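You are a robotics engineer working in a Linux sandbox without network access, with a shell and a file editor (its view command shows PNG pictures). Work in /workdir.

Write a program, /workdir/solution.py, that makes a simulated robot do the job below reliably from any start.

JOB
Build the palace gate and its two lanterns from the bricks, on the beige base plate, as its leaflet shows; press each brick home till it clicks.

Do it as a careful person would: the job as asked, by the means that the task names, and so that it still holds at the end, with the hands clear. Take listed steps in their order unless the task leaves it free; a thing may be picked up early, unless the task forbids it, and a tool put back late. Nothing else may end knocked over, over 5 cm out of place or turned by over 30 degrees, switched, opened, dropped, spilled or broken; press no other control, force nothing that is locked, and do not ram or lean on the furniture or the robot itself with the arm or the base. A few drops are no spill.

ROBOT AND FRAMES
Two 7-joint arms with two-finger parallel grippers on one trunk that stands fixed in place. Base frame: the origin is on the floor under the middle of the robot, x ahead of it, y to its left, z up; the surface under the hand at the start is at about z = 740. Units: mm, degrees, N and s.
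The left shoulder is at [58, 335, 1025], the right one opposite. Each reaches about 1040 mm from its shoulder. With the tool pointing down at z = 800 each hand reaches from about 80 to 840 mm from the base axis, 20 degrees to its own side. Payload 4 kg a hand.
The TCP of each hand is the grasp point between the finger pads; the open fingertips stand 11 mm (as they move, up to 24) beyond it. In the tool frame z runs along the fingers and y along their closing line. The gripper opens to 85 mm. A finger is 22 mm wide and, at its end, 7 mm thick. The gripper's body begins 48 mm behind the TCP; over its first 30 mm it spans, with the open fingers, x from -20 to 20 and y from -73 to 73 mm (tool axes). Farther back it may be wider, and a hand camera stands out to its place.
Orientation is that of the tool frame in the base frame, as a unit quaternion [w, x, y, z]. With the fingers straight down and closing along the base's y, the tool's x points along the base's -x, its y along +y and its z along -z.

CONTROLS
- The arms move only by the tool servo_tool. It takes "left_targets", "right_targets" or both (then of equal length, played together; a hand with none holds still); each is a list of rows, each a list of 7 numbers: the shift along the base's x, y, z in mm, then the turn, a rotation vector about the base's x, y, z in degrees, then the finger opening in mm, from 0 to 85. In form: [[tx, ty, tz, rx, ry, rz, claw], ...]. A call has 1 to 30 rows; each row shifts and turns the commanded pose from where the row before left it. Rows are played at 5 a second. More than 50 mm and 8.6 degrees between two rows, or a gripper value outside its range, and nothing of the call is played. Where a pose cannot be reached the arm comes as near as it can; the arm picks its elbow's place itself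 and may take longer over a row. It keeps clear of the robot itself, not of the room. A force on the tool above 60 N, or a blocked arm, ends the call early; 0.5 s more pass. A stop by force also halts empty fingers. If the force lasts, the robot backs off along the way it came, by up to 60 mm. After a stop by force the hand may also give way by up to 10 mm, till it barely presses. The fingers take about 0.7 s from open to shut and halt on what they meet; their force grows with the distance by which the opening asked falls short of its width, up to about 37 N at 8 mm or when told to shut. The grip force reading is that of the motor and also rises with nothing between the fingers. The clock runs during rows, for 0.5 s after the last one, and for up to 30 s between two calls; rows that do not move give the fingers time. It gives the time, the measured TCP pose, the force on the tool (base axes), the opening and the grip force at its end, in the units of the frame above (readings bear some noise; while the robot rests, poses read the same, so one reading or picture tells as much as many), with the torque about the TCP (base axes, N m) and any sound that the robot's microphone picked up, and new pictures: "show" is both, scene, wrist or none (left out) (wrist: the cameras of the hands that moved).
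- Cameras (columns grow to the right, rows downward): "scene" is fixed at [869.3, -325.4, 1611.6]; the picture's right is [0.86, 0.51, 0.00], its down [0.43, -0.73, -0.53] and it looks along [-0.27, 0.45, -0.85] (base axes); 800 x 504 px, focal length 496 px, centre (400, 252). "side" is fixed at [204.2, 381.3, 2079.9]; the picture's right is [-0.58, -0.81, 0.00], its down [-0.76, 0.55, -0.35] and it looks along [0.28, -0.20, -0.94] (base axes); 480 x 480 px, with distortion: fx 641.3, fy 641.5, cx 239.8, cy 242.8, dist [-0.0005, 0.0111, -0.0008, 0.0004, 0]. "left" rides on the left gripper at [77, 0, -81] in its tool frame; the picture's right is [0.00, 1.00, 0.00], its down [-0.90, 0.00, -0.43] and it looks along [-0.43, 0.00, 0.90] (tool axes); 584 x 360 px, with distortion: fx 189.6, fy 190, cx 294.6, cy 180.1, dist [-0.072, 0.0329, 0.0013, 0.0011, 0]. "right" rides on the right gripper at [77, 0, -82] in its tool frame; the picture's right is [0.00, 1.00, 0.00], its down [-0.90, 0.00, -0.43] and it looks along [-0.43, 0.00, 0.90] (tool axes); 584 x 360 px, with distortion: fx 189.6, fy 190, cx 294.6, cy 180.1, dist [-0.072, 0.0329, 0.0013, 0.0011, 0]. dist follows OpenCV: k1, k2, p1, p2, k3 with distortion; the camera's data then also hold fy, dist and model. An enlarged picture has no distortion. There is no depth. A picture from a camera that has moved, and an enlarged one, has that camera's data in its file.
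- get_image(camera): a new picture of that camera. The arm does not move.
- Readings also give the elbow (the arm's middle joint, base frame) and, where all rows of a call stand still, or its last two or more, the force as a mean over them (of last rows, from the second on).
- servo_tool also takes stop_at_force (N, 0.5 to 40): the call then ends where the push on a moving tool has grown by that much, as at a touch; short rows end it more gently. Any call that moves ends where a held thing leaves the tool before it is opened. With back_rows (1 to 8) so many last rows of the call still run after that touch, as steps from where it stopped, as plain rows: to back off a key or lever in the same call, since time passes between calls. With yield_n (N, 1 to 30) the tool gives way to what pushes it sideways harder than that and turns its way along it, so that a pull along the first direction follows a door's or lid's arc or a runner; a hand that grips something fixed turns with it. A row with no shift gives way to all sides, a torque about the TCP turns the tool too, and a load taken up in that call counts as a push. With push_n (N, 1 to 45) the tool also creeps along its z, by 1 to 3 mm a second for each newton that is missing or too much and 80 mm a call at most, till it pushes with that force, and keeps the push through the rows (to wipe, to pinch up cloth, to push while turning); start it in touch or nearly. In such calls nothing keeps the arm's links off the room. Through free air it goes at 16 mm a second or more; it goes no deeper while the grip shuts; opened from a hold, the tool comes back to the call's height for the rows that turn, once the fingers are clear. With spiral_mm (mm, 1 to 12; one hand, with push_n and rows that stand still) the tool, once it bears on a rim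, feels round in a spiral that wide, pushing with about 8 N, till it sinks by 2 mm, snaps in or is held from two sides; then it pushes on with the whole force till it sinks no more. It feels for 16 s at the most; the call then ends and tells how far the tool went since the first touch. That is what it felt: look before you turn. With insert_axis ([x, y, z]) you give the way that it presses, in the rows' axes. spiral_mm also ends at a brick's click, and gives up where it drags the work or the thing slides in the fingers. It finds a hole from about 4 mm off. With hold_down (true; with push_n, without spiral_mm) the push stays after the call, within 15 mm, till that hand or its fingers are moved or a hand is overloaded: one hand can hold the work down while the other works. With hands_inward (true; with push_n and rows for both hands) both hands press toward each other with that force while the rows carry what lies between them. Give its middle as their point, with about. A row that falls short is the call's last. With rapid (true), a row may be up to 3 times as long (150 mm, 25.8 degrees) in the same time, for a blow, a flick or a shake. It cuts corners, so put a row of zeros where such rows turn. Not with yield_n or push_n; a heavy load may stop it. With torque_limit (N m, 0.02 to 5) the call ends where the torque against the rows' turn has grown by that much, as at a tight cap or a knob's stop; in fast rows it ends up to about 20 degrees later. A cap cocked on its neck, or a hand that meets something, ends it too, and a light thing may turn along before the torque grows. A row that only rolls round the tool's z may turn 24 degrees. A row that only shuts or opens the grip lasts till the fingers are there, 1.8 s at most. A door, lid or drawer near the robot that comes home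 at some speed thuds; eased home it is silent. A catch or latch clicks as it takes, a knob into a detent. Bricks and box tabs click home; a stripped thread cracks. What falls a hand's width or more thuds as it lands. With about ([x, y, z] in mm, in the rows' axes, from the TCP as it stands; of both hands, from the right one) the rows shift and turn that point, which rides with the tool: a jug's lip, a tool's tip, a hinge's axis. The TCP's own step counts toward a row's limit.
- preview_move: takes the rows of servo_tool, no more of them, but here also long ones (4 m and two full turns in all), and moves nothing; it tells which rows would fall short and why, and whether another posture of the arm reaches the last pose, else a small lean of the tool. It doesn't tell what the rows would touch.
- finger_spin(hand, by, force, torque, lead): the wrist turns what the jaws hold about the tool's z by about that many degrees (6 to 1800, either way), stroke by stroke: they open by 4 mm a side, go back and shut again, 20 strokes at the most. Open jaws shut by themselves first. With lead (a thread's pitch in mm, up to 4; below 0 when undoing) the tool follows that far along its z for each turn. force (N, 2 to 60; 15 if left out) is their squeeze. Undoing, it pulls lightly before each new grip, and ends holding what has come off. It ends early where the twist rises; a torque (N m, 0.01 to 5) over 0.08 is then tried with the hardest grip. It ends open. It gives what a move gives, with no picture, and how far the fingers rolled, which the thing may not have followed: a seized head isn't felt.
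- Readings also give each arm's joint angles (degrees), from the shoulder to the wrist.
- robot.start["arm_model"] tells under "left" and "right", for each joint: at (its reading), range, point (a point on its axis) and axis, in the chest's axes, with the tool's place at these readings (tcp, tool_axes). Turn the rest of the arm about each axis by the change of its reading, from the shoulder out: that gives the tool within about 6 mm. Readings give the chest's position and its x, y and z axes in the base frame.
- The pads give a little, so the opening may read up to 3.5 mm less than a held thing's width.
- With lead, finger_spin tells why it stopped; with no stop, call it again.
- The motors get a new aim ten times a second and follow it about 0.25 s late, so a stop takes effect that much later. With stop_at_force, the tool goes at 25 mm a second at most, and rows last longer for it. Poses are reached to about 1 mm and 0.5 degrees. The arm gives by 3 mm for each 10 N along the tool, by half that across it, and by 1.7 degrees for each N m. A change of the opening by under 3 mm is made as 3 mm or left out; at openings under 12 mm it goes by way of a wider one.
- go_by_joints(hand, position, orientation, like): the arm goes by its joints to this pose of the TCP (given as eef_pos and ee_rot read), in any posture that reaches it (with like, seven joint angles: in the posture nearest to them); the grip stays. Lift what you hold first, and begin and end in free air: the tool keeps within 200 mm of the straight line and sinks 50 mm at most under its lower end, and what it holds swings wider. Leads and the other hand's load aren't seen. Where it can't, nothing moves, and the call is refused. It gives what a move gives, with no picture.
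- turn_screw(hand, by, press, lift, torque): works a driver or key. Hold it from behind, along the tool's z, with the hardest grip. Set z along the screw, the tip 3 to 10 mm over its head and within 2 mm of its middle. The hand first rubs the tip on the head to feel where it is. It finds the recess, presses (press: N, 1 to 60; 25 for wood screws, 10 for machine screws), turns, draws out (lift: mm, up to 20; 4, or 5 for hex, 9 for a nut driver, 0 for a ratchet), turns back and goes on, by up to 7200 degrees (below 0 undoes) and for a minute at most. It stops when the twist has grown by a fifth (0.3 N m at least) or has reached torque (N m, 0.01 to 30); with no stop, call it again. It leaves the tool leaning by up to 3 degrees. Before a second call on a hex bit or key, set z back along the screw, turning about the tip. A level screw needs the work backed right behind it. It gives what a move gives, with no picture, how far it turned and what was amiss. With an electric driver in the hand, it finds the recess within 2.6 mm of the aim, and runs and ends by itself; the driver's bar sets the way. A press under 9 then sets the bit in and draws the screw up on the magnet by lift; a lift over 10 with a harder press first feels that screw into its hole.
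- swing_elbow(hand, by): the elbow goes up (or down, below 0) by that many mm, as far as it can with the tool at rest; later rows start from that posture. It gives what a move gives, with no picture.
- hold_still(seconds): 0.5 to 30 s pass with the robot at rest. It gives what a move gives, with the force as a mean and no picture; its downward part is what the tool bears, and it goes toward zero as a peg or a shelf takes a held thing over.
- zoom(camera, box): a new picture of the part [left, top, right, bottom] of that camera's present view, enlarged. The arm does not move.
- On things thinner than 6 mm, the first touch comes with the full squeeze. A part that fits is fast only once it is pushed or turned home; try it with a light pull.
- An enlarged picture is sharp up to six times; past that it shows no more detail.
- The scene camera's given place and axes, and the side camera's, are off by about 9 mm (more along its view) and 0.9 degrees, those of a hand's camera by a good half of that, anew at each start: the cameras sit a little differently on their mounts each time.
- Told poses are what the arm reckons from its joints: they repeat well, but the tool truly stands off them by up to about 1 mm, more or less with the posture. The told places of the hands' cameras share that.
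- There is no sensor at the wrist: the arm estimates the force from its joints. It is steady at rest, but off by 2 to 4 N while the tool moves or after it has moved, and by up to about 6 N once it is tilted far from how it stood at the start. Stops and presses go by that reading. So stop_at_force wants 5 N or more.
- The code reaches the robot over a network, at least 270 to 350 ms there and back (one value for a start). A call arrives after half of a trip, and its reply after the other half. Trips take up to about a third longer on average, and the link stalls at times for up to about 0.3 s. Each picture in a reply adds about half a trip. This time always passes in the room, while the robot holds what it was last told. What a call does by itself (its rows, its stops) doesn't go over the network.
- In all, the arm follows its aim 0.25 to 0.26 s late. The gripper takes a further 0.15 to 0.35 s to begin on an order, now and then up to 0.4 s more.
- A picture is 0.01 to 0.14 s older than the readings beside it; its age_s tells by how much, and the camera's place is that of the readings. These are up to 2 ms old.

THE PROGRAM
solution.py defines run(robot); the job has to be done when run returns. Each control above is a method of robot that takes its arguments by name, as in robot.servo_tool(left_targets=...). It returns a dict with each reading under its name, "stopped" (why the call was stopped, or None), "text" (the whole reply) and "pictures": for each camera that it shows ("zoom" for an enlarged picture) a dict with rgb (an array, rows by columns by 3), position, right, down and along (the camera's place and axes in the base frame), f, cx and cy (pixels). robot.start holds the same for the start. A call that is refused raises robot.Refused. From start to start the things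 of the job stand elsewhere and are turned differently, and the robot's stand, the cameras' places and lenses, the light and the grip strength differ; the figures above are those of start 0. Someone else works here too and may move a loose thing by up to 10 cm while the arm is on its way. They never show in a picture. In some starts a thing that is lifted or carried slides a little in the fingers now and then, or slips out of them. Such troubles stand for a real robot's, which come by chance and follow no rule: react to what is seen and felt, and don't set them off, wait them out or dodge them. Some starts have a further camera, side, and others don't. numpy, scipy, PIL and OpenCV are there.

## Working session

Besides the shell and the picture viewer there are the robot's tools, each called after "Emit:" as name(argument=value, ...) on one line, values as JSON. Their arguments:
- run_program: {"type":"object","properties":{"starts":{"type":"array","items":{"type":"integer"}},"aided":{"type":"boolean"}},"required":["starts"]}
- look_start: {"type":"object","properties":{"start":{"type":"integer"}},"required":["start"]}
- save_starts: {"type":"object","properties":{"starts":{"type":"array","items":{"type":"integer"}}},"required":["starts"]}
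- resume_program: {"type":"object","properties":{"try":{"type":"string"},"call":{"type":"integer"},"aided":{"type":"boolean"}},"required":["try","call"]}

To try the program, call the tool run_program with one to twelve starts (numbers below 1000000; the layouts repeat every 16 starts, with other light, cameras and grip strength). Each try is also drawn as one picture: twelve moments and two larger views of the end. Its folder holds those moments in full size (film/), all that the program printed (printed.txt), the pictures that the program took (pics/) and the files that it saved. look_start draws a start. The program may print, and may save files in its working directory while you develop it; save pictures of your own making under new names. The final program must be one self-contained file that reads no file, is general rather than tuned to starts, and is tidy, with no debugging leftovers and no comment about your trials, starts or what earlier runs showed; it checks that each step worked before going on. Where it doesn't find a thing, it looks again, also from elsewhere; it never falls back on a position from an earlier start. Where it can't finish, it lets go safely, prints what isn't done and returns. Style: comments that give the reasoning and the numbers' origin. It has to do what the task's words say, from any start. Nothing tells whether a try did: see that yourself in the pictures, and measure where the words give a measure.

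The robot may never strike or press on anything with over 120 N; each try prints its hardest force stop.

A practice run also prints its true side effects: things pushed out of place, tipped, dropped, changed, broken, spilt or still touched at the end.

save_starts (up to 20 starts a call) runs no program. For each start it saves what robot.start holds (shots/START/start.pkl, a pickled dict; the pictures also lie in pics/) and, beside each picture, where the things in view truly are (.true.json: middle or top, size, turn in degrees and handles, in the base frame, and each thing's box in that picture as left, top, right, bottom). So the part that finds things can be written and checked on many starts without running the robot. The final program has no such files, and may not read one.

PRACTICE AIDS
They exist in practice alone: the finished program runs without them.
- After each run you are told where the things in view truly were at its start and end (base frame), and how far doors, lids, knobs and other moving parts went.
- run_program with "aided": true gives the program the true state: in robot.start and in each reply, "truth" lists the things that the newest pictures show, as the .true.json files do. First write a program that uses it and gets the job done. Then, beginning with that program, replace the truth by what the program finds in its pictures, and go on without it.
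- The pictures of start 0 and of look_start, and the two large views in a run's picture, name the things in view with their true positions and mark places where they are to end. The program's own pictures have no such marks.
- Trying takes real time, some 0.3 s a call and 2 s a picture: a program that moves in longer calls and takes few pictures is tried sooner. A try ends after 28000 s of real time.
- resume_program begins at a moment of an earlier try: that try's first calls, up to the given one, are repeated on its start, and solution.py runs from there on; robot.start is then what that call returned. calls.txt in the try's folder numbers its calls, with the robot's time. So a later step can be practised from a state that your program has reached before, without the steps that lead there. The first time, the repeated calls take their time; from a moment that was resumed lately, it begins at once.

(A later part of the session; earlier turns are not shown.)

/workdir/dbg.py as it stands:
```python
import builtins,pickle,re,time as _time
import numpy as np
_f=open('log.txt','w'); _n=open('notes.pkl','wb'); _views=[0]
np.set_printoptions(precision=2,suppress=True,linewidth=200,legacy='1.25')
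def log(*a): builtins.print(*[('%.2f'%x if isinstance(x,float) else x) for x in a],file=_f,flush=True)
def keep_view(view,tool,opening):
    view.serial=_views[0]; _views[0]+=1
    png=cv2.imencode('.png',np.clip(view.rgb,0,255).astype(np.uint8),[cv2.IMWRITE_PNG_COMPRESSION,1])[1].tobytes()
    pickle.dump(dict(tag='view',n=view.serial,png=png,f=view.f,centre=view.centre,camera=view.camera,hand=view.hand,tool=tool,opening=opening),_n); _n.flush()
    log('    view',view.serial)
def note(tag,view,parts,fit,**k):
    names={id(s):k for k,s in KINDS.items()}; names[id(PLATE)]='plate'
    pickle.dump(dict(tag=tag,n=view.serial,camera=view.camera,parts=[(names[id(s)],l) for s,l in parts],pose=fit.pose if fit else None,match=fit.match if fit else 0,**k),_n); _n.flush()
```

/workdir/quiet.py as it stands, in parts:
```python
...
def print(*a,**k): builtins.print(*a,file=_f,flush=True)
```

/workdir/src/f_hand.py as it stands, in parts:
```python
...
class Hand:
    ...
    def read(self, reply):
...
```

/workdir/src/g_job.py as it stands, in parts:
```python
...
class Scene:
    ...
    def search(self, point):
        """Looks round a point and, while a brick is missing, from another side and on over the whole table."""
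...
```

```bash
cd /workdir && cat > slips.py <<'EOF'
import glob,re,sys
import numpy as np
for d in sorted(sum((glob.glob(f'runs/{r}_*') for r in sys.argv[1:]),[])):
    L=open(d+'/log.txt').read().splitlines(); t0=None; prev=None
    for i,l in enumerate(L):
        m=re.match(r'    ([lr]) (\S+) \[(.*?)\].* op (\S+) (\S+)',l)
        if m:
            t=float(m[2]); p=np.array(m[3].split(),float); held=float(m[5])>12 and float(m[4])>8
            if held and t0 is None: t0,p0=t,p
            if not held and t0 is not None and 'left the tool' not in l: t0=None
            if 'left the tool' in l:
                print(d[5:],'slip after %.1f s'%(t-(t0 or t)),'from',p0.round(),'at',p.round(),[x[:60] for x in L[i-3:i] if x.startswith('travel')],next((re.sub(r'array|\s+',' ',x)[:110] for x in L[i:i+40] if x.startswith(('NEAR','PLAN'))),'')); t0=None
        if l.startswith('held'):
            dd=re.search(r' d \[(.*?)\] \[(.*?)\]',l); v=np.array(dd[1].split(),float); a=np.array(dd[2].split(),float)
            if prev and (np.abs(v).max()>2 or np.abs(a).max()>2.5): print(d[5:],'   slide',v,a,l.split()[1])
            prev=True
        if l.startswith('PLAN'): prev=None
EOF
./py slips.py 014 015 017 018
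```

```text
014_start10    slide [-2.05 -1.57 -0.94] [-0.23 -0.39 -0.21] 0.58
014_start10    slide [0.53 0.62 1.62] [0.04 3.01 0.08] 0.56
014_start10    slide [ 0.11 -0.07  3.86] [ 0.17  1.01 -0.52] 0.64
014_start10    slide [-0.33  0.15  3.74] [ 0.18  0.45 -0.41] 0.64
014_start10    slide [-0.38 -0.51  3.33] [-0.04 -0.06 -0.28] 0.73
014_start3 slip after 4.4 s from [412. -75. 767.] at [543.  98. 822.] ['travel left [[552.0, 115.0, 824.0]]'] 
014_start6    slide [-2.9   0.04  0.02] [ 0.    0.19 -0.16] 0.60
014_start6    slide [ 0.12  0.17 -6.55] [0.04 0.29 0.02] 0.61
015_start1    slide [-0.32  0.17  2.23] [ 0.11 -0.25 -0.2 ] 0.60
015_start1 slip after 4.8 s from [675. 415. 769.] at [705. 312. 810.] ['travel left [[702.0, -4.0, 844.0]]'] PLAN 4 teal 2x6 [697.96 338.08 749.6 ] left final lean 5 0 w 32 cost 15
015_start1    slide [-3.19 -0.06  1.09] [ 1.000e-02 -1.414e+01 -1.000e-02] 0.37
015_start1    slide [ 2.64 -1.15 -0.57] [-0.13 13.7  -0.13] 0.56
015_start1 slip after 7.1 s from [532. 190. 768.] at [634.  85. 871.] ['travel right [[532.0, 190.0, 836.0], [692.0, -8.0, 901.0]]'] PLAN 10 teal 2x4 [608.48 83.33 749.6 ] right final lean 20 0 w 32 cost 29
015_start1    slide [2.78 1.37 0.73] [-0.03  1.25  0.79] 0.78
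015_start1    slide [0.87 0.15 3.3 ] [ 0.07 -4.05 -0.2 ] 0.36
015_start1    slide [-0.69  0.37 -0.11] [ 0.08 -7.07 -0.15] 0.33
015_start1    slide [-1.09  0.8   5.66] [0.09 8.2  0.  ] 0.45
015_start1    slide [ 1.95  0.76 -5.72] [ 0.02 -0.74  0.16] 0.75
015_start1    slide [-0.97  0.76  3.92] [ 0.11 -1.41  0.19] 0.72
015_start10    slide [-2.66 -1.45 -0.33] [-0.22 -0.13  0.03] 0.57
015_start10    slide [-2.33 -1.1   4.06] [-0.12 -5.04  0.03] 0.61
015_start10    slide [ 2.13  0.48 -3.55] [ 0.09  1.96 -2.8 ] 0.34
015_start10    slide [-2.91  0.98  3.04] [ 0.12 -0.59  3.01] 0.59
015_start10    slide [-3.71  0.88  4.78] [ 0.03 -4.39  0.07] 0.71
015_start2    slide [ 3.17  0.34 -1.31] [0.04 0.97 0.  ] 0.38
015_start2    slide [-5.95  0.71  6.34] [ 0.11 -2.56  0.03] 0.41
015_start2    slide [ 4.65  0.44 -5.05] [0.05 1.81 0.08] 0.66
015_start2    slide [ 5.74  0.57 -5.09] [0.04 5.96 0.03] 0.41
015_start2    slide [-5.75 -0.52  5.28] [ 0.05 -5.98 -0.43] 0.76
015_start2    slide [-2.42 -1.43  0.27] [-0.05 -0.08  0.01] 0.77
015_start2    slide [ 4.99  0.48 -6.04] [ 0.1   4.18 -0.11] 0.32
015_start2    slide [-5.58  1.4   5.07] [ 0.31 -0.24 -0.19] 0.66
015_start2    slide [ 4.2  -0.78 -4.88] [-0.09  1.77 -0.21] 0.37
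015_start2    slide [-4.88 -1.07  5.52] [-0.13 -0.7   0.06] 0.72
015_start2    slide [-2.17  1.61  0.06] [0.21 0.87 0.27] 0.60
015_start3 slip after 3.7 s from [467. 280. 767.] at [468. 278. 844.] ['travel left [[467.0, 279.0, 870.0], [479.0, 65.0, 900.0]]'] PLAN 10 teal 2x4 [467.1 274.59 749.6 ] left final lean 0 0 w 32 cost 6
015_start3    slide [-1.8   0.24 -2.07] [ 0.05 -0.13  0.01] 0.57
015_start3 slip after 1.7 s from [591. 224. 767.] at [591. 224. 805.] [] PLAN 16 orange 2x2 [590.16 224.51 749.6 ] left final lean 0 0 w 32 cost 6
015_start3    slide [-0.52 -0.61  2.14] [-0.11 -0.17  0.04] 0.67
015_start4    slide [-0.19 -0.36  4.14] [ 0.1   0.31 -0.55] 0.66
015_start4    slide [ 2.6  -0.35 -3.19] [ 0.04  2.9  -0.19] 0.41
015_start4    slide [-2.89 -0.83  3.83] [-0.04 -2.55  0.04] 0.72
015_start5    slide [-5.63  0.49  4.01] [ 0.08 -3.98 -0.16] 0.62
015_start6    slide [-2.43  0.28 -0.21] [-0.09  0.07  0.13] 0.64
015_start6    slide [ 0.3  -0.25 -0.1 ] [-0.08 -3.01  0.23] 0.74
015_start6    slide [-2.25  0.   -0.81] [-0.03  0.15 -0.1 ] 0.66
015_start6    slide [-2.13  1.25 -0.09] [ 0.11 -0.1   0.22] 0.64
015_start6    slide [ 2.72 -0.44 -1.2 ] [-0.06  0.09 -0.03] 0.65
015_start7    slide [ 0.81  1.01 -3.01] [ 0.12  5.54 -0.06] 0.76
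015_start7    slide [ 3.77  0.42 -3.46] [0.06 0.82 0.87] 0.28
015_start7    slide [-3.1   1.07  2.34] [ 0.14 -2.09 -0.82] 0.67
017_start12 slip after 12.3 s from [ 482. -121.  768.] at [514. 137. 842.] [] PLAN 2 red 2x2 [465.89 288.6 749.6 ] left final up [0. 0. 1.] release [0. 0. 1.] down [ 0. 0. -1.] w 32 cost 8
017_start12    slide [ 0.54 -0.07  2.67] [-0.13 -1.26  0.13] 0.61
017_start9    slide [-0.1  -2.7   0.76] [ 0.05 -0.04  0.1 ] 0.68
018_start104    slide [-0.14  0.51  1.1 ] [-0.26  0.46  3.59] 0.69
018_start105    slide [ 2.76  0.43 -0.86] [-0.14 -0.2  -0.15] 0.73
018_start105 slip after 4.1 s from [502. -40. 768.] at [502. -40. 862.] ['travel right [[502.0, -40.0, 861.0], [626.0, 55.0, 861.0]]'] PLAN 6 black slope [517.94 -9.73 749.6 ] right final up [0. 0. 1.] release [0. 0. 1.] down [ 0. 0. -1.] w 32 c
018_start105    slide [ 0.33 -0.79  3.2 ] [0.06 0.13 0.44] 0.76
018_start105 slip after 14.7 s from [854. 409. 773.] at [750. 392. 957.] [] NEAR black slope [( ([764.36, 381.08, 749.6 ]),  ([ 0., -0., 1.]), 0.7312879151150786, 51.8551564556507, True)
018_start105    slide [1.68 0.9  2.63] [0.09 0.15 2.1 ] 0.65
018_start106    slide [ 0.04 -2.47 -0.53] [-0.09 -0.36  0.02] 0.66
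018_start106    slide [ 0.06 -0.45 -2.27] [0.14 0.25 0.01] 0.64
018_start106    slide [0.49 0.61 3.3 ] [-0.02 -2.   -0.06] 0.61
018_start106    slide [2.16 0.28 2.36] [-0.03  0.88 -0.05] 0.71
018_start106    slide [-0.76 -0.68  1.16] [ 0.1  -2.67 -0.87] 0.69
018_start106 slip after 3.9 s from [ 636. -152.  768.] at [ 640. -150.  870.] ['travel right [[636.0, -152.0, 906.0], [567.0, -28.0, 939.0]]'] PLAN 13 yellow round [ 637.89 -150.03 749.6 ] right final up [0. 0. 1.] release [0. 0. 1.] down [ 0. 0. -1.] w
018_start107    slide [-2.48  0.8   0.33] [0.02 0.06 0.13] 0.70
018_start107    slide [-2.68  0.71  0.13] [-0.01 -0.08 -0.09] 0.70
018_start108    slide [ 0.02 -3.24 -0.79] [-0.02 -2.8   0.05] 0.79
018_start108    slide [0.26 0.48 0.21] [-0.29 -2.72  0.81] 0.70
018_start109    slide [-0.12  0.04 -0.14] [-0.01  2.73 -0.18] 0.69
018_start111    slide [-2.66 -0.39 -0.34] [-0.02  0.2   0.04] 0.52
018_start96    slide [ 0.04 -0.04  2.44] [ 0.14 -0.85 -0.04] 0.67
018_start96    slide [-1.61 -2.07  0.64] [-0.03 -1.02 -0.19] 0.75
018_start96    slide [ 2.16 -1.94 -0.34] [-0.02 -0.21 -0.09] 0.80
018_start96    slide [-3.04 -2.64  0.6 ] [0.3  0.02 0.15] 0.75
018_start98    slide [0.31 0.36 4.75] [-0.11  0.05  0.32] 0.80
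018_start98    slide [ 2.31 -1.76 -0.28] [ 0.02 -0.07 -0.05] 0.70
018_start98    slide [ 2.34 -2.   -0.46] [-0.03  0.26 -0.03] 0.73
018_start98    slide [-4.53  0.39 -0.37] [ 0.04 -0.18 -0.08] 0.72
018_start98    slide [0.44 2.8  1.48] [-0.18  0.84  3.67] 0.64
018_start99 slip after 6.2 s from [780. 396. 771.] at [781. 392. 923.] ['travel left [[776.0, 390.0, 960.0], [720.0, 367.0, 960.0]]'] NEAR grey 2x3 [( ([808.36, 421.69, 763.87]),  ([1., 0., 0.]), 0.5062745494442834, 21.40961327386683, True), ( 
```

```bash
cd /workdir; wc -l src/*; cat mk.py
```

```text
   255 src/a_parts.py
   262 src/b_edges.py
   359 src/c_find.py
   230 src/d_arm.py
   153 src/e_plan.py
   220 src/f_hand.py
   711 src/g_job.py
  2190 total
import sys,glob
# mk.py final | mk.py dbg [extra.py ...]
src=''.join(open(f).read() for f in sorted(glob.glob('/workdir/src/*.py')))
if sys.argv[1]=='final': src=''.join(l for l in src.splitlines(True) if '#DBG' not in l)
else: src=open('/workdir/dbg.py').read()+src+''.join(open(f).read() for f in sys.argv[2:])
open('/workdir/solution.py','w').write(src); compile(src,'solution.py','exec'); print(len(src.splitlines()),'lines')
```

```bash
cd /workdir; cat src/a_parts.py src/d_arm.py
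```

```text
import copy
from collections import Counter

import cv2
import numpy as np
from scipy.optimize import least_squares
from scipy.spatial.transform import Rotation

cv2.setNumThreads(1)

X, Y, Z = np.eye(3)
TABLE = 740.0       # the table's height, from the task's description


# ------------------------------------------------------------------ frames
# A pose is a 4 x 4 matrix; lengths are in mm and angles in degrees.

def turn(axis, degrees=1.0):
    """Rotation matrix about an axis (or of a rotation vector in degrees)."""
    return cv2.Rodrigues(np.radians(np.asarray(axis, float) * degrees))[0]


def rotvec(rot):
    return Rotation.from_matrix(rot).as_rotvec(degrees=True)


def pose(point=(0, 0, 0), rot=np.eye(3)):
    m = np.eye(4)
    m[:3, :3], m[:3, 3] = rot, point
    return m


def inv(m):
    return pose(-m[:3, :3].T @ m[:3, 3], m[:3, :3].T)


def carry(m, points):
    return np.asarray(points, float) @ m[:3, :3].T + m[:3, 3]


def shifted(m, by):
    return pose(m[:3, 3] + by, m[:3, :3])


def flat(x, y, z, yaw):
    return pose((x, y, z), turn(Z, yaw))


def yaw_of(m):
    return np.degrees(np.arctan2(m[1, 0], m[0, 0]))


def norm(v):
    return np.linalg.norm(v, axis=-1)


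def unit(v):
    return v / np.maximum(norm(v), 1e-9)[..., None]


def angle_between(a, b):
    return np.degrees(np.arccos(np.clip(unit(a) @ unit(b), -1, 1)))


def righting(up):
    """The least turn that takes a direction to the vertical."""
    axis = np.cross(up, Z)
    return turn(unit(axis) if norm(axis) > 1e-6 else Y, angle_between(up, Z))


def wrap(angle, period=360.0):
    return (angle + period / 2) % period - period / 2


# ------------------------------------------------------------------ the parts
# The bricks are of the large, toddler's kind: twice the small brick's measures.
PITCH, COURSE, THIN = 16.0, 19.2, 6.4
STUD_HEIGHT, STUD_RADIUS, STUD_BORE = 4.13, 4.63, 2.85     # of the rims, measured in enlarged pictures
WALL_THICKNESS, TUBE_RADIUS, TUBE_BORE = 3.2, 6.6, 4.5    # of the undersides, likewise
LIP = 6.4       # height of a sloped brick's low end
PLAY = 0.13     # a brick's face stands this far inside its grid line
BEVEL = 0.11    # and a rounded edge shows this far inside both its faces


class Solid:
    """A convex body: an outline in the plane across `axis`, drawn out along it."""

    def __init__(self, outline, axis, low, high):
        outline = np.asarray(outline, float)
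        self.count = len(outline)
        self.corners = np.vstack([np.insert(outline, axis, h, axis=1) for h in (low, high)])
        along = np.eye(3)[axis]
        ring = self.corners[:self.count]
        normals = unit(np.cross(np.roll(ring, -1, 0) - ring, along))
        normals *= np.sign(np.sum(normals * (ring - ring.mean(0)), 1))[:, None]
        self.normals = np.vstack([normals, -along, along])
        self.offsets = (self.corners @ self.normals.T).max(0)

    def distance(self, points):
        """Lower bound of the points' distance from the body; below 0 inside it."""
        return (points @ self.normals.T - self.offsets).max(-1)

    def hides(self, points, eye, shrink=0.3):
        """Which of the points the body hides from the eye."""
        room = self.offsets - shrink - points @ self.normals.T
        rate = (eye - points) @ self.normals.T
        at = room / np.where(np.abs(rate) < 1e-9, 1e-9, rate)
        enter = np.where(rate < 0, at, 0).max(1)
        leave = np.where(rate >= 0, at, 1).min(1)
        return enter < leave


def box(x0, x1, y0, y1, z0, z1):
    return Solid([(x0, y0), (x1, y0), (x1, y1), (x0, y1)], 2, z0, z1)


def circle(count):
    a = (np.arange(count) + 0.5) * 2 * np.pi / count
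    return np.stack([np.cos(a), np.sin(a), 0 * a], 1)


def grid(length, width):
    return (np.mgrid[:length, :width, :1].reshape(3, -1).T - (length / 2 - 0.5, width / 2 - 0.5, 0)) * PITCH


class Shape:
    """A part's body and points along the edges that a camera can see on it.

    The origin is the middle of its underside, x runs along it and z along the
    studs; a sloped brick has its studs at -x.
    """

    def __init__(self, length, width, height, form="box", black=False):
        self.form, self.height = form, height
        self.half = a, b = length * PITCH / 2 - PLAY, width * PITCH / 2 - PLAY
        if form == "slope":
            side = [(-a, 0), (a, 0), (a, LIP), (PITCH - a, height), (-a, height)]
            self.body = Solid(side, 1, -b, b)
        elif form == "round":
            self.body = Solid(circle(32)[:, :2] * a / np.cos(np.pi / 32), 2, 0, height)
        else:
            self.body = box(-a, a, -b, b, 0, height)
        self.symmetry = 360 if form == "slope" else 90 if length == width else 180
        self.studs = grid(length, width)[:2 if form == "slope" else None] + Z * height
        self.tubes = grid(length - 1, width - 1)[:0 if form == "round" else None]
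        self.hull = np.vstack([self.body.corners] + [
            s + circle(4) * STUD_RADIUS + Z * STUD_HEIGHT for s in self.studs])
        self.middle, self.radius = Z * height / 2, np.hypot(a, b)
        rows = self._body_edges() + self._stud_edges() + self._underside_edges()
        self.points, self.tangents, self.face_a, self.face_b, roles = map(np.array, zip(*rows))
        self.on_stud, self.outline_only, self.under = roles == "stud", roles == "outline", roles == "under"
        self.light_rim = self.on_stud & (not black)     # glare can turn black's light and shade round
        self.bounds = box(-a, a, -b, b, 0, height + STUD_HEIGHT)
        # Which of its own directions points up in each way that it can lie, upright first.
        if form == "slope":
            from_stud_to_lip = (a + PITCH - STUD_RADIUS, 0, LIP - height - STUD_HEIGHT)
            self.rests = [Z, X, Y, -Y, unit(np.cross(Y, from_stud_to_lip))]
        else:
            self.rests = [Z, *(turn(Z, angle) @ X for angle in range(0, 360, 15 if form == "round" else 90)), -Z]

    def lying(self, rot, point, level=TABLE):
        """Its pose on a level, turned so and with its middle over a point."""
        return pose((*(point[:2] - (rot @ self.middle)[:2]), level - (self.hull @ rot[2]).min()), rot)

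    def rest_near(self, up):
        return max(self.rests, key=lambda rest: rest @ up)

    def settled(self, place):
        """The pose in which it comes to lie on the table from one near a rest."""
        rot = place[:3, :3]
        return self.lying(righting(rot @ self.rest_near(rot[2])) @ rot, carry(place, self.middle))

    def _body_edges(self):
        body, n, rows = self.body, self.body.count, []
        lines = []
        for i in range(n):
            j = (i + 1) % n
            lines += [(i, j, i, n, "body"), (i + n, j + n, i, n + 1, "body"),
                      (j, j + n, i, j, "outline" if self.form == "round" else "body")]
        for i, j, fa, fb, role in lines:
            if role == "body" and angle_between(body.normals[fa], body.normals[fb]) < 30:
                continue    # so blunt a crease leaves no line in a picture
            p, q = body.corners[[i, j]] - BEVEL * (role == "body") * (body.normals[fa] + body.normals[fb])
            count = max(1, round(norm(q - p) / 2.5))
            rows += [(p + (q - p) * (k + 0.5) / count, unit(q - p), body.normals[fa], body.normals[fb], role)
                     for k in range(count)]
        return rows

    def _stud_edges(self):
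        # A stud's rim is lighter than its hole and its side; the tangents' sense records which way.
        rows = []
        for stud in self.studs + Z * STUD_HEIGHT:
            rows += [(stud + r * STUD_RADIUS, np.cross(Z, r), Z, r, "stud") for r in circle(10)]
            rows += [(stud + r * STUD_BORE, np.cross(r, Z), Z, 0 * Z, "stud") for r in circle(10)]
        return rows

    def _underside_edges(self):
        a, b = np.array(self.half) - WALL_THICKNESS
        rings = [(tube, radius, 12) for tube in self.tubes for radius in (TUBE_RADIUS, TUBE_BORE)]
        lines = []
        if self.form == "round":
            rings.append((0 * Z, a, 32))
        else:
            for side in (-1, 1):
                lines += [(np.array((x, side * b, 0)), X) for x in np.linspace(1 - a, a - 1, int(a * 0.8))]
                lines += [(np.array((side * a, y, 0)), Y) for y in np.linspace(1 - b, b - 1, int(b * 0.8))]
        lines += [(centre + r * radius, np.cross(Z, r)) for centre, radius, count in rings for r in circle(count)]
        return [(point, tangent, -Z, -Z, "under") for point, tangent in lines]

    def seen_from(self, eye):
        """Which edge points face an eye (in the part's frame) and lie behind none of its studs."""
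        ray = eye - self.points
        a, b = np.sum(self.face_a * ray, 1) > 0, np.sum(self.face_b * ray, 1) > 0
        seen = np.where(self.outline_only, a != b, a | b)
        # Seen edge on, a face's pattern shrinks to a line, which any edge would seem to bear out.
        grazing = np.abs(ray[:, 2]) < 0.25 * norm(ray)
        seen &= ~(grazing & (self.under | self.on_stud & ~b))
        if eye[2] > self.height + STUD_HEIGHT:
            low = np.flatnonzero(seen & ~self.on_stud)
            rise = (self.height + STUD_HEIGHT - self.points[low, 2]) / ray[low, 2]
            over = self.points[low, :2] + ray[low, :2] * rise[:, None]
            seen[low] = norm(over[:, None] - self.studs[:, :2]).min(1) > STUD_RADIUS + 0.3
        else:
            seen[self.on_stud] &= ~self.body.hides(self.points[self.on_stud], eye)
        return seen


SQUARE, ROUND = Shape(2, 2, COURSE), Shape(2, 2, COURSE, "round")
PLATE = Shape(10, 8, THIN)
KINDS = {
    "grey 2x3": Shape(3, 2, COURSE), "teal 2x4": Shape(4, 2, COURSE), "teal 2x6": Shape(6, 2, COURSE),
    "red 2x2": SQUARE, "orange 2x2": SQUARE, "yellow 2x2": SQUARE,
    "yellow round": ROUND, "white round": ROUND,
    "black slope": Shape(3, 2, COURSE, "slope", black=True), "black cap": Shape(2, 2, THIN, black=True),
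}
HUES = {"red": 1, "orange": 22, "yellow": 39, "teal": 176}     # degrees, as the cameras show the bricks
TABLE_TINT = np.array([0.945, 1, 0.985])    # the table's red, green and blue under a camera without a cast


# ------------------------------------------------------------------ the model on the leaflet
# (kind, u, v, course, yaw) in the leaflet's order, on the plate's frame: u along its ten
# studs, v along its eight, from its middle. The gate stands in the second and third row
# from the back, the lanterns in the front corners.
MODEL = [(kind, pose((u, v, THIN + course * COURSE), turn(Z, yaw))) for kind, u, v, course, yaw in [
    ("grey 2x3", -40, 32, 0, 0), ("grey 2x3", 40, 32, 0, 0),                                        # step 2
    ("red 2x2", -32, 32, 1, 0), ("red 2x2", 32, 32, 1, 0),                                          # step 3
    ("teal 2x6", 0, 32, 2, 0),                                                                      # step 4
    ("yellow 2x2", 0, 32, 3, 0), ("black slope", -40, 32, 3, 180), ("black slope", 40, 32, 3, 0),   # step 5
    ("red 2x2", -16, 32, 4, 0), ("red 2x2", 16, 32, 4, 0),                                          # step 6
    ("teal 2x4", 0, 32, 5, 0),                                                                      # step 7
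    ("black slope", -24, 32, 6, 180), ("black slope", 24, 32, 6, 0), ("yellow round", 0, 32, 7, 0),  # step 8
    ("white round", -64, -48, 0, 0), ("white round", 64, -48, 0, 0),                                # step 9
    ("orange 2x2", -64, -48, 1, 0), ("orange 2x2", 64, -48, 1, 0),                                  # step 10
    ("black cap", -64, -48, 2, 0), ("black cap", 64, -48, 2, 0),
]]


# ------------------------------------------------------------------ the arm and the hand

UPPER_ARM, FOREARM, HAND_LENGTH = 420.8, 314.4, 309.5      # from the arm model; the last is wrist to TCP
REACH = 724.0       # shoulder to wrist; 11 mm short of the straight arm
JOINT_LIMITS = np.array([170, 121, 170, 140, 170, 113, 166])     # a few degrees inside the ranges
CAMERA = pose((77, 0, -81.5), np.array([[0, 1, 0], [-0.903, 0, -0.43], [-0.43, 0, 0.903]]).T)    # in the tool frame
DOWN = turn(Y, 180)     # the tool's axes with the fingers straight down


def tip_length(opening):
    """How far the fingertips stand beyond the TCP; they swing on an arc."""
    return np.interp(opening, (0, 20, 32, 44, 60, 85), (23.8, 24.0, 23.3, 21.8, 18.8, 10.9))


# A finger's section from its tip back: (distance from the tip, thickness).
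FINGER = ((0, 7), (10, 9), (20, 13), (29, 17), (38, 21))


def hand_balls(opening):
    """Rows of (x, y, z, radius) that cover the hand, in the tool frame."""
    half, tip = opening / 2, tip_length(opening)
    knuckle = 59 + max(opening - 44, 0) * 0.2
    side = [(x, half + t, tip - back, 0) for back, thick in FINGER for t in (0, thick) for x in (-11, 0, 11)]
    side += [(x, y, z, 8) for x in (-12, 0, 12) for y, z in (
        (half + 24, tip - 51), ((half + 24 + knuckle) / 2, (tip - 126) / 2), (knuckle, -75), (half + 8, tip - 48),
        (45, -85), (25, -60))]
    side += [(x, 12, z, 5) for x in (-52, -40) for z in (-85, -100, -115)]                 # box on the back
    side += [(x, 9, z, 5) for x in (55, 73, 86, 98) for z in (-85, -107)]                  # camera
    side += [(x, y, z, 12) for x in (45, 70) for y in (12, 34) for z in (-152, -173)]      # wrist housing
    side = np.array(side, float)
    column = [(0, 0, -68, 20), (0, 0, -112, 42), (0, 0, -150, 46), (0, 0, -190, 49), (0, 0, -230, 52),
              (0, 0, -270, 58), (0, 0, -HAND_LENGTH, 62)]
    return np.vstack([side, side * (1, -1, 1, 1), column])


def hand_solids(opening):
    """The parts of the hand that its own camera sees, a little larger than they are."""
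    half, tip = opening / 2, tip_length(opening)
    solids = [box(-26, 26, -48, 48, -120, -46)]
    for s in (1, -1):
        for width, outline in (
                (12.5, [(half + 0.6, tip + 1.5), (half + 9, tip + 1.5), (half + 24, tip - 38), (half + 0.6, tip - 39)]),
                (22, [(half + 3, tip - 37), (half + 34, tip - 41), (78, -75), (5, -75)])):
            solids.append(Solid(np.array(outline) * (s, 1), 0, -width, width))
    return solids


def axis_turns(axis, degrees):
    return Rotation.from_rotvec(np.outer(degrees, axis), degrees=True).as_matrix()


class Arm:
    """An arm as a ball joint at shoulder and wrist with a hinge between, which is true to about 12 mm."""

    def __init__(self, name, shoulder):
        self.name, self.shoulder = name, np.asarray(shoulder, float)
        self.side = 1 if name == "left" else -1
        self.signs = np.array([-self.side, 1, self.side, 1, self.side, 1, self.side])

    def _elbow_circle(self, tool):
        line = tool[:3, 3] - tool[:3, 2] * HAND_LENGTH - self.shoulder
        length = norm(line)
        along = line / length
        up = unit(Z - along * along[2])
        return length, along, up, np.cross(up, along) * self.side

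    def stretch(self, tool):
        return norm(tool[:3, 3] - tool[:3, 2] * HAND_LENGTH - self.shoulder)

    def swivel(self, tool, elbow):
        """How far the elbow leans outward from its highest place."""
        _, _, up, out = self._elbow_circle(tool)
        return np.degrees(np.arctan2((elbow - self.shoulder) @ out, (elbow - self.shoulder) @ up))

    def joints(self, tool, swivel):
        length, along, up, out = self._elbow_circle(tool)
        ahead = np.clip((UPPER_ARM ** 2 - FOREARM ** 2 + length ** 2) / (2 * length), 0, UPPER_ARM - 0.1)
        lean = np.radians(swivel)
        upper = along * ahead + np.sqrt(UPPER_ARM ** 2 - ahead ** 2) * (up * np.cos(lean) + out * np.sin(lean))
        angles, frame = [], np.eye(3)
        for link in (upper, along * length - upper, tool[:3, 2]):
            d = link @ frame
            roll, bend = np.degrees([np.arctan2(d[1], d[0]), np.arctan2(np.hypot(d[0], d[1]), d[2])])
            frame = frame @ turn(Z, roll) @ turn(Y, bend)
            angles += [roll, bend]
        angles.append(yaw_of(frame.T @ tool[:3, :3]) + 180)
        return wrap(np.array(angles) * self.signs)

    def places(self, joints):
        """Elbows, wrists and tool poses for rows of joint angles."""
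        q = np.atleast_2d(joints) * self.signs
        upper = axis_turns(Z, q[:, 0]) @ axis_turns(Y, q[:, 1])
        fore = upper @ axis_turns(Z, q[:, 2]) @ axis_turns(Y, q[:, 3])
        hand = fore @ axis_turns(Z, q[:, 4]) @ axis_turns(Y, q[:, 5]) @ axis_turns(Z, q[:, 6] - 180)
        elbows = self.shoulder + upper[:, :, 2] * UPPER_ARM
        wrists = elbows + fore[:, :, 2] * FOREARM
        tools = np.tile(np.eye(4), (len(q), 1, 1))
        tools[:, :3, :3], tools[:, :3, 3] = hand, wrists + hand[:, :, 2] * HAND_LENGTH
        return elbows, wrists, tools

    def give(self, tool, swivel, force):
        """The shift and the turn by which the tool yields to a force: each joint is a spring, and so is the tool."""
        elbows, wrists, _ = self.places(self.joints(tool, swivel))
        shift, spin = 0.15 * force + 0.18 * (force @ tool[:3, 2]) * tool[:3, 2], np.zeros(3)
        for joint, softness in ((self.shoulder, 1e-6), (elbows[0], 1e-6), (wrists[0], 2.8e-6)):     # rad / N mm
            lever = tool[:3, 3] - joint
            bend = softness * np.cross(lever, force)
            shift, spin = shift + np.cross(bend, lever), spin + np.degrees(bend)
        return shift, spin

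    def balls(self, joints, hand):
        """Centres and radii of the balls that cover the arm and the hand, for rows of joint angles."""
        elbows, wrists, tools = self.places(joints)
        centres = [np.einsum("nij,kj->nki", tools[:, :3, :3], hand[:, :3]) + tools[:, None, :3, 3],
                   elbows[:, None] + (self.shoulder - elbows)[:, None] * np.array([0, 0.2, 0.4, 0.6])[:, None],
                   elbows[:, None] + (wrists - elbows)[:, None] * np.array([0.2, 0.4, 0.6, 0.8])[:, None]]
        radii = np.r_[hand[:, 3], 80, 70, 65, 65, 62, 60, 60, 60]
        return np.concatenate(centres, 1).reshape(-1, 3), np.tile(radii, len(tools))


class Room:
    """What an arm has to keep clear of: the table, large things, bricks and the other arm."""

    def __init__(self, large, small, other_arm):
        self.other_arm = other_arm
        self.large = [(solid, inv(place)) for solid, place in large]
        self.normals = np.array([solid.normals @ place[:3, :3].T for solid, place in small]).reshape(-1, 3)
        self.offsets = np.array([solid.offsets + solid.normals @ place[:3, :3].T @ place[:3, 3]
                                 for solid, place in small]).reshape(-1)
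        self.top = max([carry(place, solid.corners)[:, 2].max() for solid, place in small], default=TABLE)

    def gaps(self, centres, radii):
        """The least gaps to the large things and the other arm, to the bricks and to the table."""
        wide = min([(solid.distance(carry(back, centres)) - radii).min() for solid, back in self.large],
                   default=99.0)
        (others, sizes), big = self.other_arm, radii > 4
        squares = np.sum(centres[big] ** 2, 1)[:, None] + np.sum(others ** 2, 1) - 2 * centres[big] @ others.T
        wide = min(wide, (np.sqrt(np.abs(squares)) - radii[big, None] - sizes).min() - 15)
        low, close = centres[:, 2] - radii < self.top + 30, 30.0
        if low.any() and len(self.offsets):
            apart = (centres[low] @ self.normals.T - self.offsets).reshape(low.sum(), -1, 6).max(2)
            close = min(close, (apart.min(1) - radii[low]).min())
        return wide, close, (centres[:, 2] - radii).min() - TABLE


# Gaps to keep: large things are placed to about 4 mm, bricks seen from near by to 1 mm.
WIDE_GAP, CLOSE_GAP, TRAVEL_GAP = 10.0, 2.5, 8.0


def postures(arm, tools, hand, room, close=CLOSE_GAP):
    """The best (cost, swivel, joint angles) in which an arm passes through the tool poses, or None."""
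    stretch = [arm.stretch(tool) for tool in tools]
    if max(stretch) > REACH or min(stretch) < 255:
        return None
    for swivel in (0, -25, 25):
        joints = np.array([arm.joints(tool, swivel) for tool in tools])
        if (np.abs(joints) > JOINT_LIMITS).any() or np.ptp(joints, axis=0).max() > 90:
            continue
        wide, near, low = room.gaps(*arm.balls(joints, hand))
        if near < close or low < 0:
            return None
        if wide >= WIDE_GAP:
            cost = (0.25 * max(max(stretch) - 695, 0) + 0.12 * abs(swivel) + 0.4 * max(25 - wide, 0)
                    + 0.8 * max(close + 6 - near, 0) + 0.15 * max(np.abs(joints[:, 6]).max() - 150, 0))
            return cost, swivel, joints
    return None


def within_reach(arm, tool, reach=REACH - 4):
    """The tool pose, drawn in level toward the shoulder as far as the arm's reach demands."""
    line = tool[:3, 3] - tool[:3, 2] * HAND_LENGTH - arm.shoulder
    excess = norm(line[:2]) - np.sqrt(max(reach ** 2 - line[2] ** 2, 0))
    return shifted(tool, -max(excess, 0) * unit(line * (1, 1, 0)))


def route(arm, start, goal, hand, room, floor):
    """Stops (tool pose, swivel) from one such pair to another, as low over `floor` as is clear, or None.

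    Between stops the joints turn evenly, so the way of every ball is known.
    """
    ends = [room.gaps(*arm.balls(arm.joints(*stop), hand)) for stop in (start, goal)]
    needed = np.minimum((WIDE_GAP, TRAVEL_GAP, TRAVEL_GAP), np.min(ends, 0) - 1.5)

    def clear(a, b):
        qa, qb = arm.joints(*a), arm.joints(*b)
        count = int(3 + norm(a[0][:3, 3] - b[0][:3, 3]) / 12 + np.abs(qa - qb).max() / 5)
        joints = np.linspace(qa, qb, count)
        return (np.abs(joints[1:]) < JOINT_LIMITS + 4).all() and all(room.gaps(*arm.balls(joints, hand)) >= needed)

    def link(a, b, inward, depth):
        """Stops after a up to b. Even turns make the tool sag or bulge, so long ways are split."""
        middle = arm.places((arm.joints(*a) + arm.joints(*b)) / 2)[2][0]
        level = (a[0][2, 3] + b[0][2, 3]) / 2
        if not inward and abs(middle[2, 3] - level) < 20 and clear(a, b):
            return [b]
        if depth == 0:
            return None
        middle[2, 3] = level
        middle[:2, 3] += inward * unit(arm.shoulder[:2] * (1, 0.5) - middle[:2, 3])
        stop = within_reach(arm, middle), (a[1] + b[1]) / 2
        first = link(a, stop, 0, depth - 1)
        second = first and link(stop, b, 0, depth - 1)
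        return second and first + second

    def raised(stop, rise, inward):
        tool = shifted(stop[0], Z * rise + inward * unit((arm.shoulder * (1, 0.5, 0) - stop[0][:3, 3]) * (1, 1, 0)))
        return within_reach(arm, tool), stop[1]

    heights = start[0][2, 3], goal[0][2, 3]
    levels = sorted({max(level, floor) for level in (*heights, *np.arange(min(heights) + 30, TABLE + 330, 35))})
    for aside, inward in ((0, 0), (0, 90), (60, 0), (60, 90), (120, 150)):
        for level in levels:
            stops = [start]
            if level > heights[0] + 1 or aside:
                stops.append(raised(start, max(level - heights[0], 0), aside))
            leave = len(stops)
            if level > heights[1] + 1 or aside:
                stops.append(raised(goal, max(level - heights[1], 0), aside))
            stops.append(goal)
            way = []
            for k, (a, b) in enumerate(zip(stops, stops[1:]), 1):
                part = link(a, b, inward, 2) if k == leave else link(a, b, 0, 0)
                if not part:
                    break
                way += part
            else:
                return way
    return None
```

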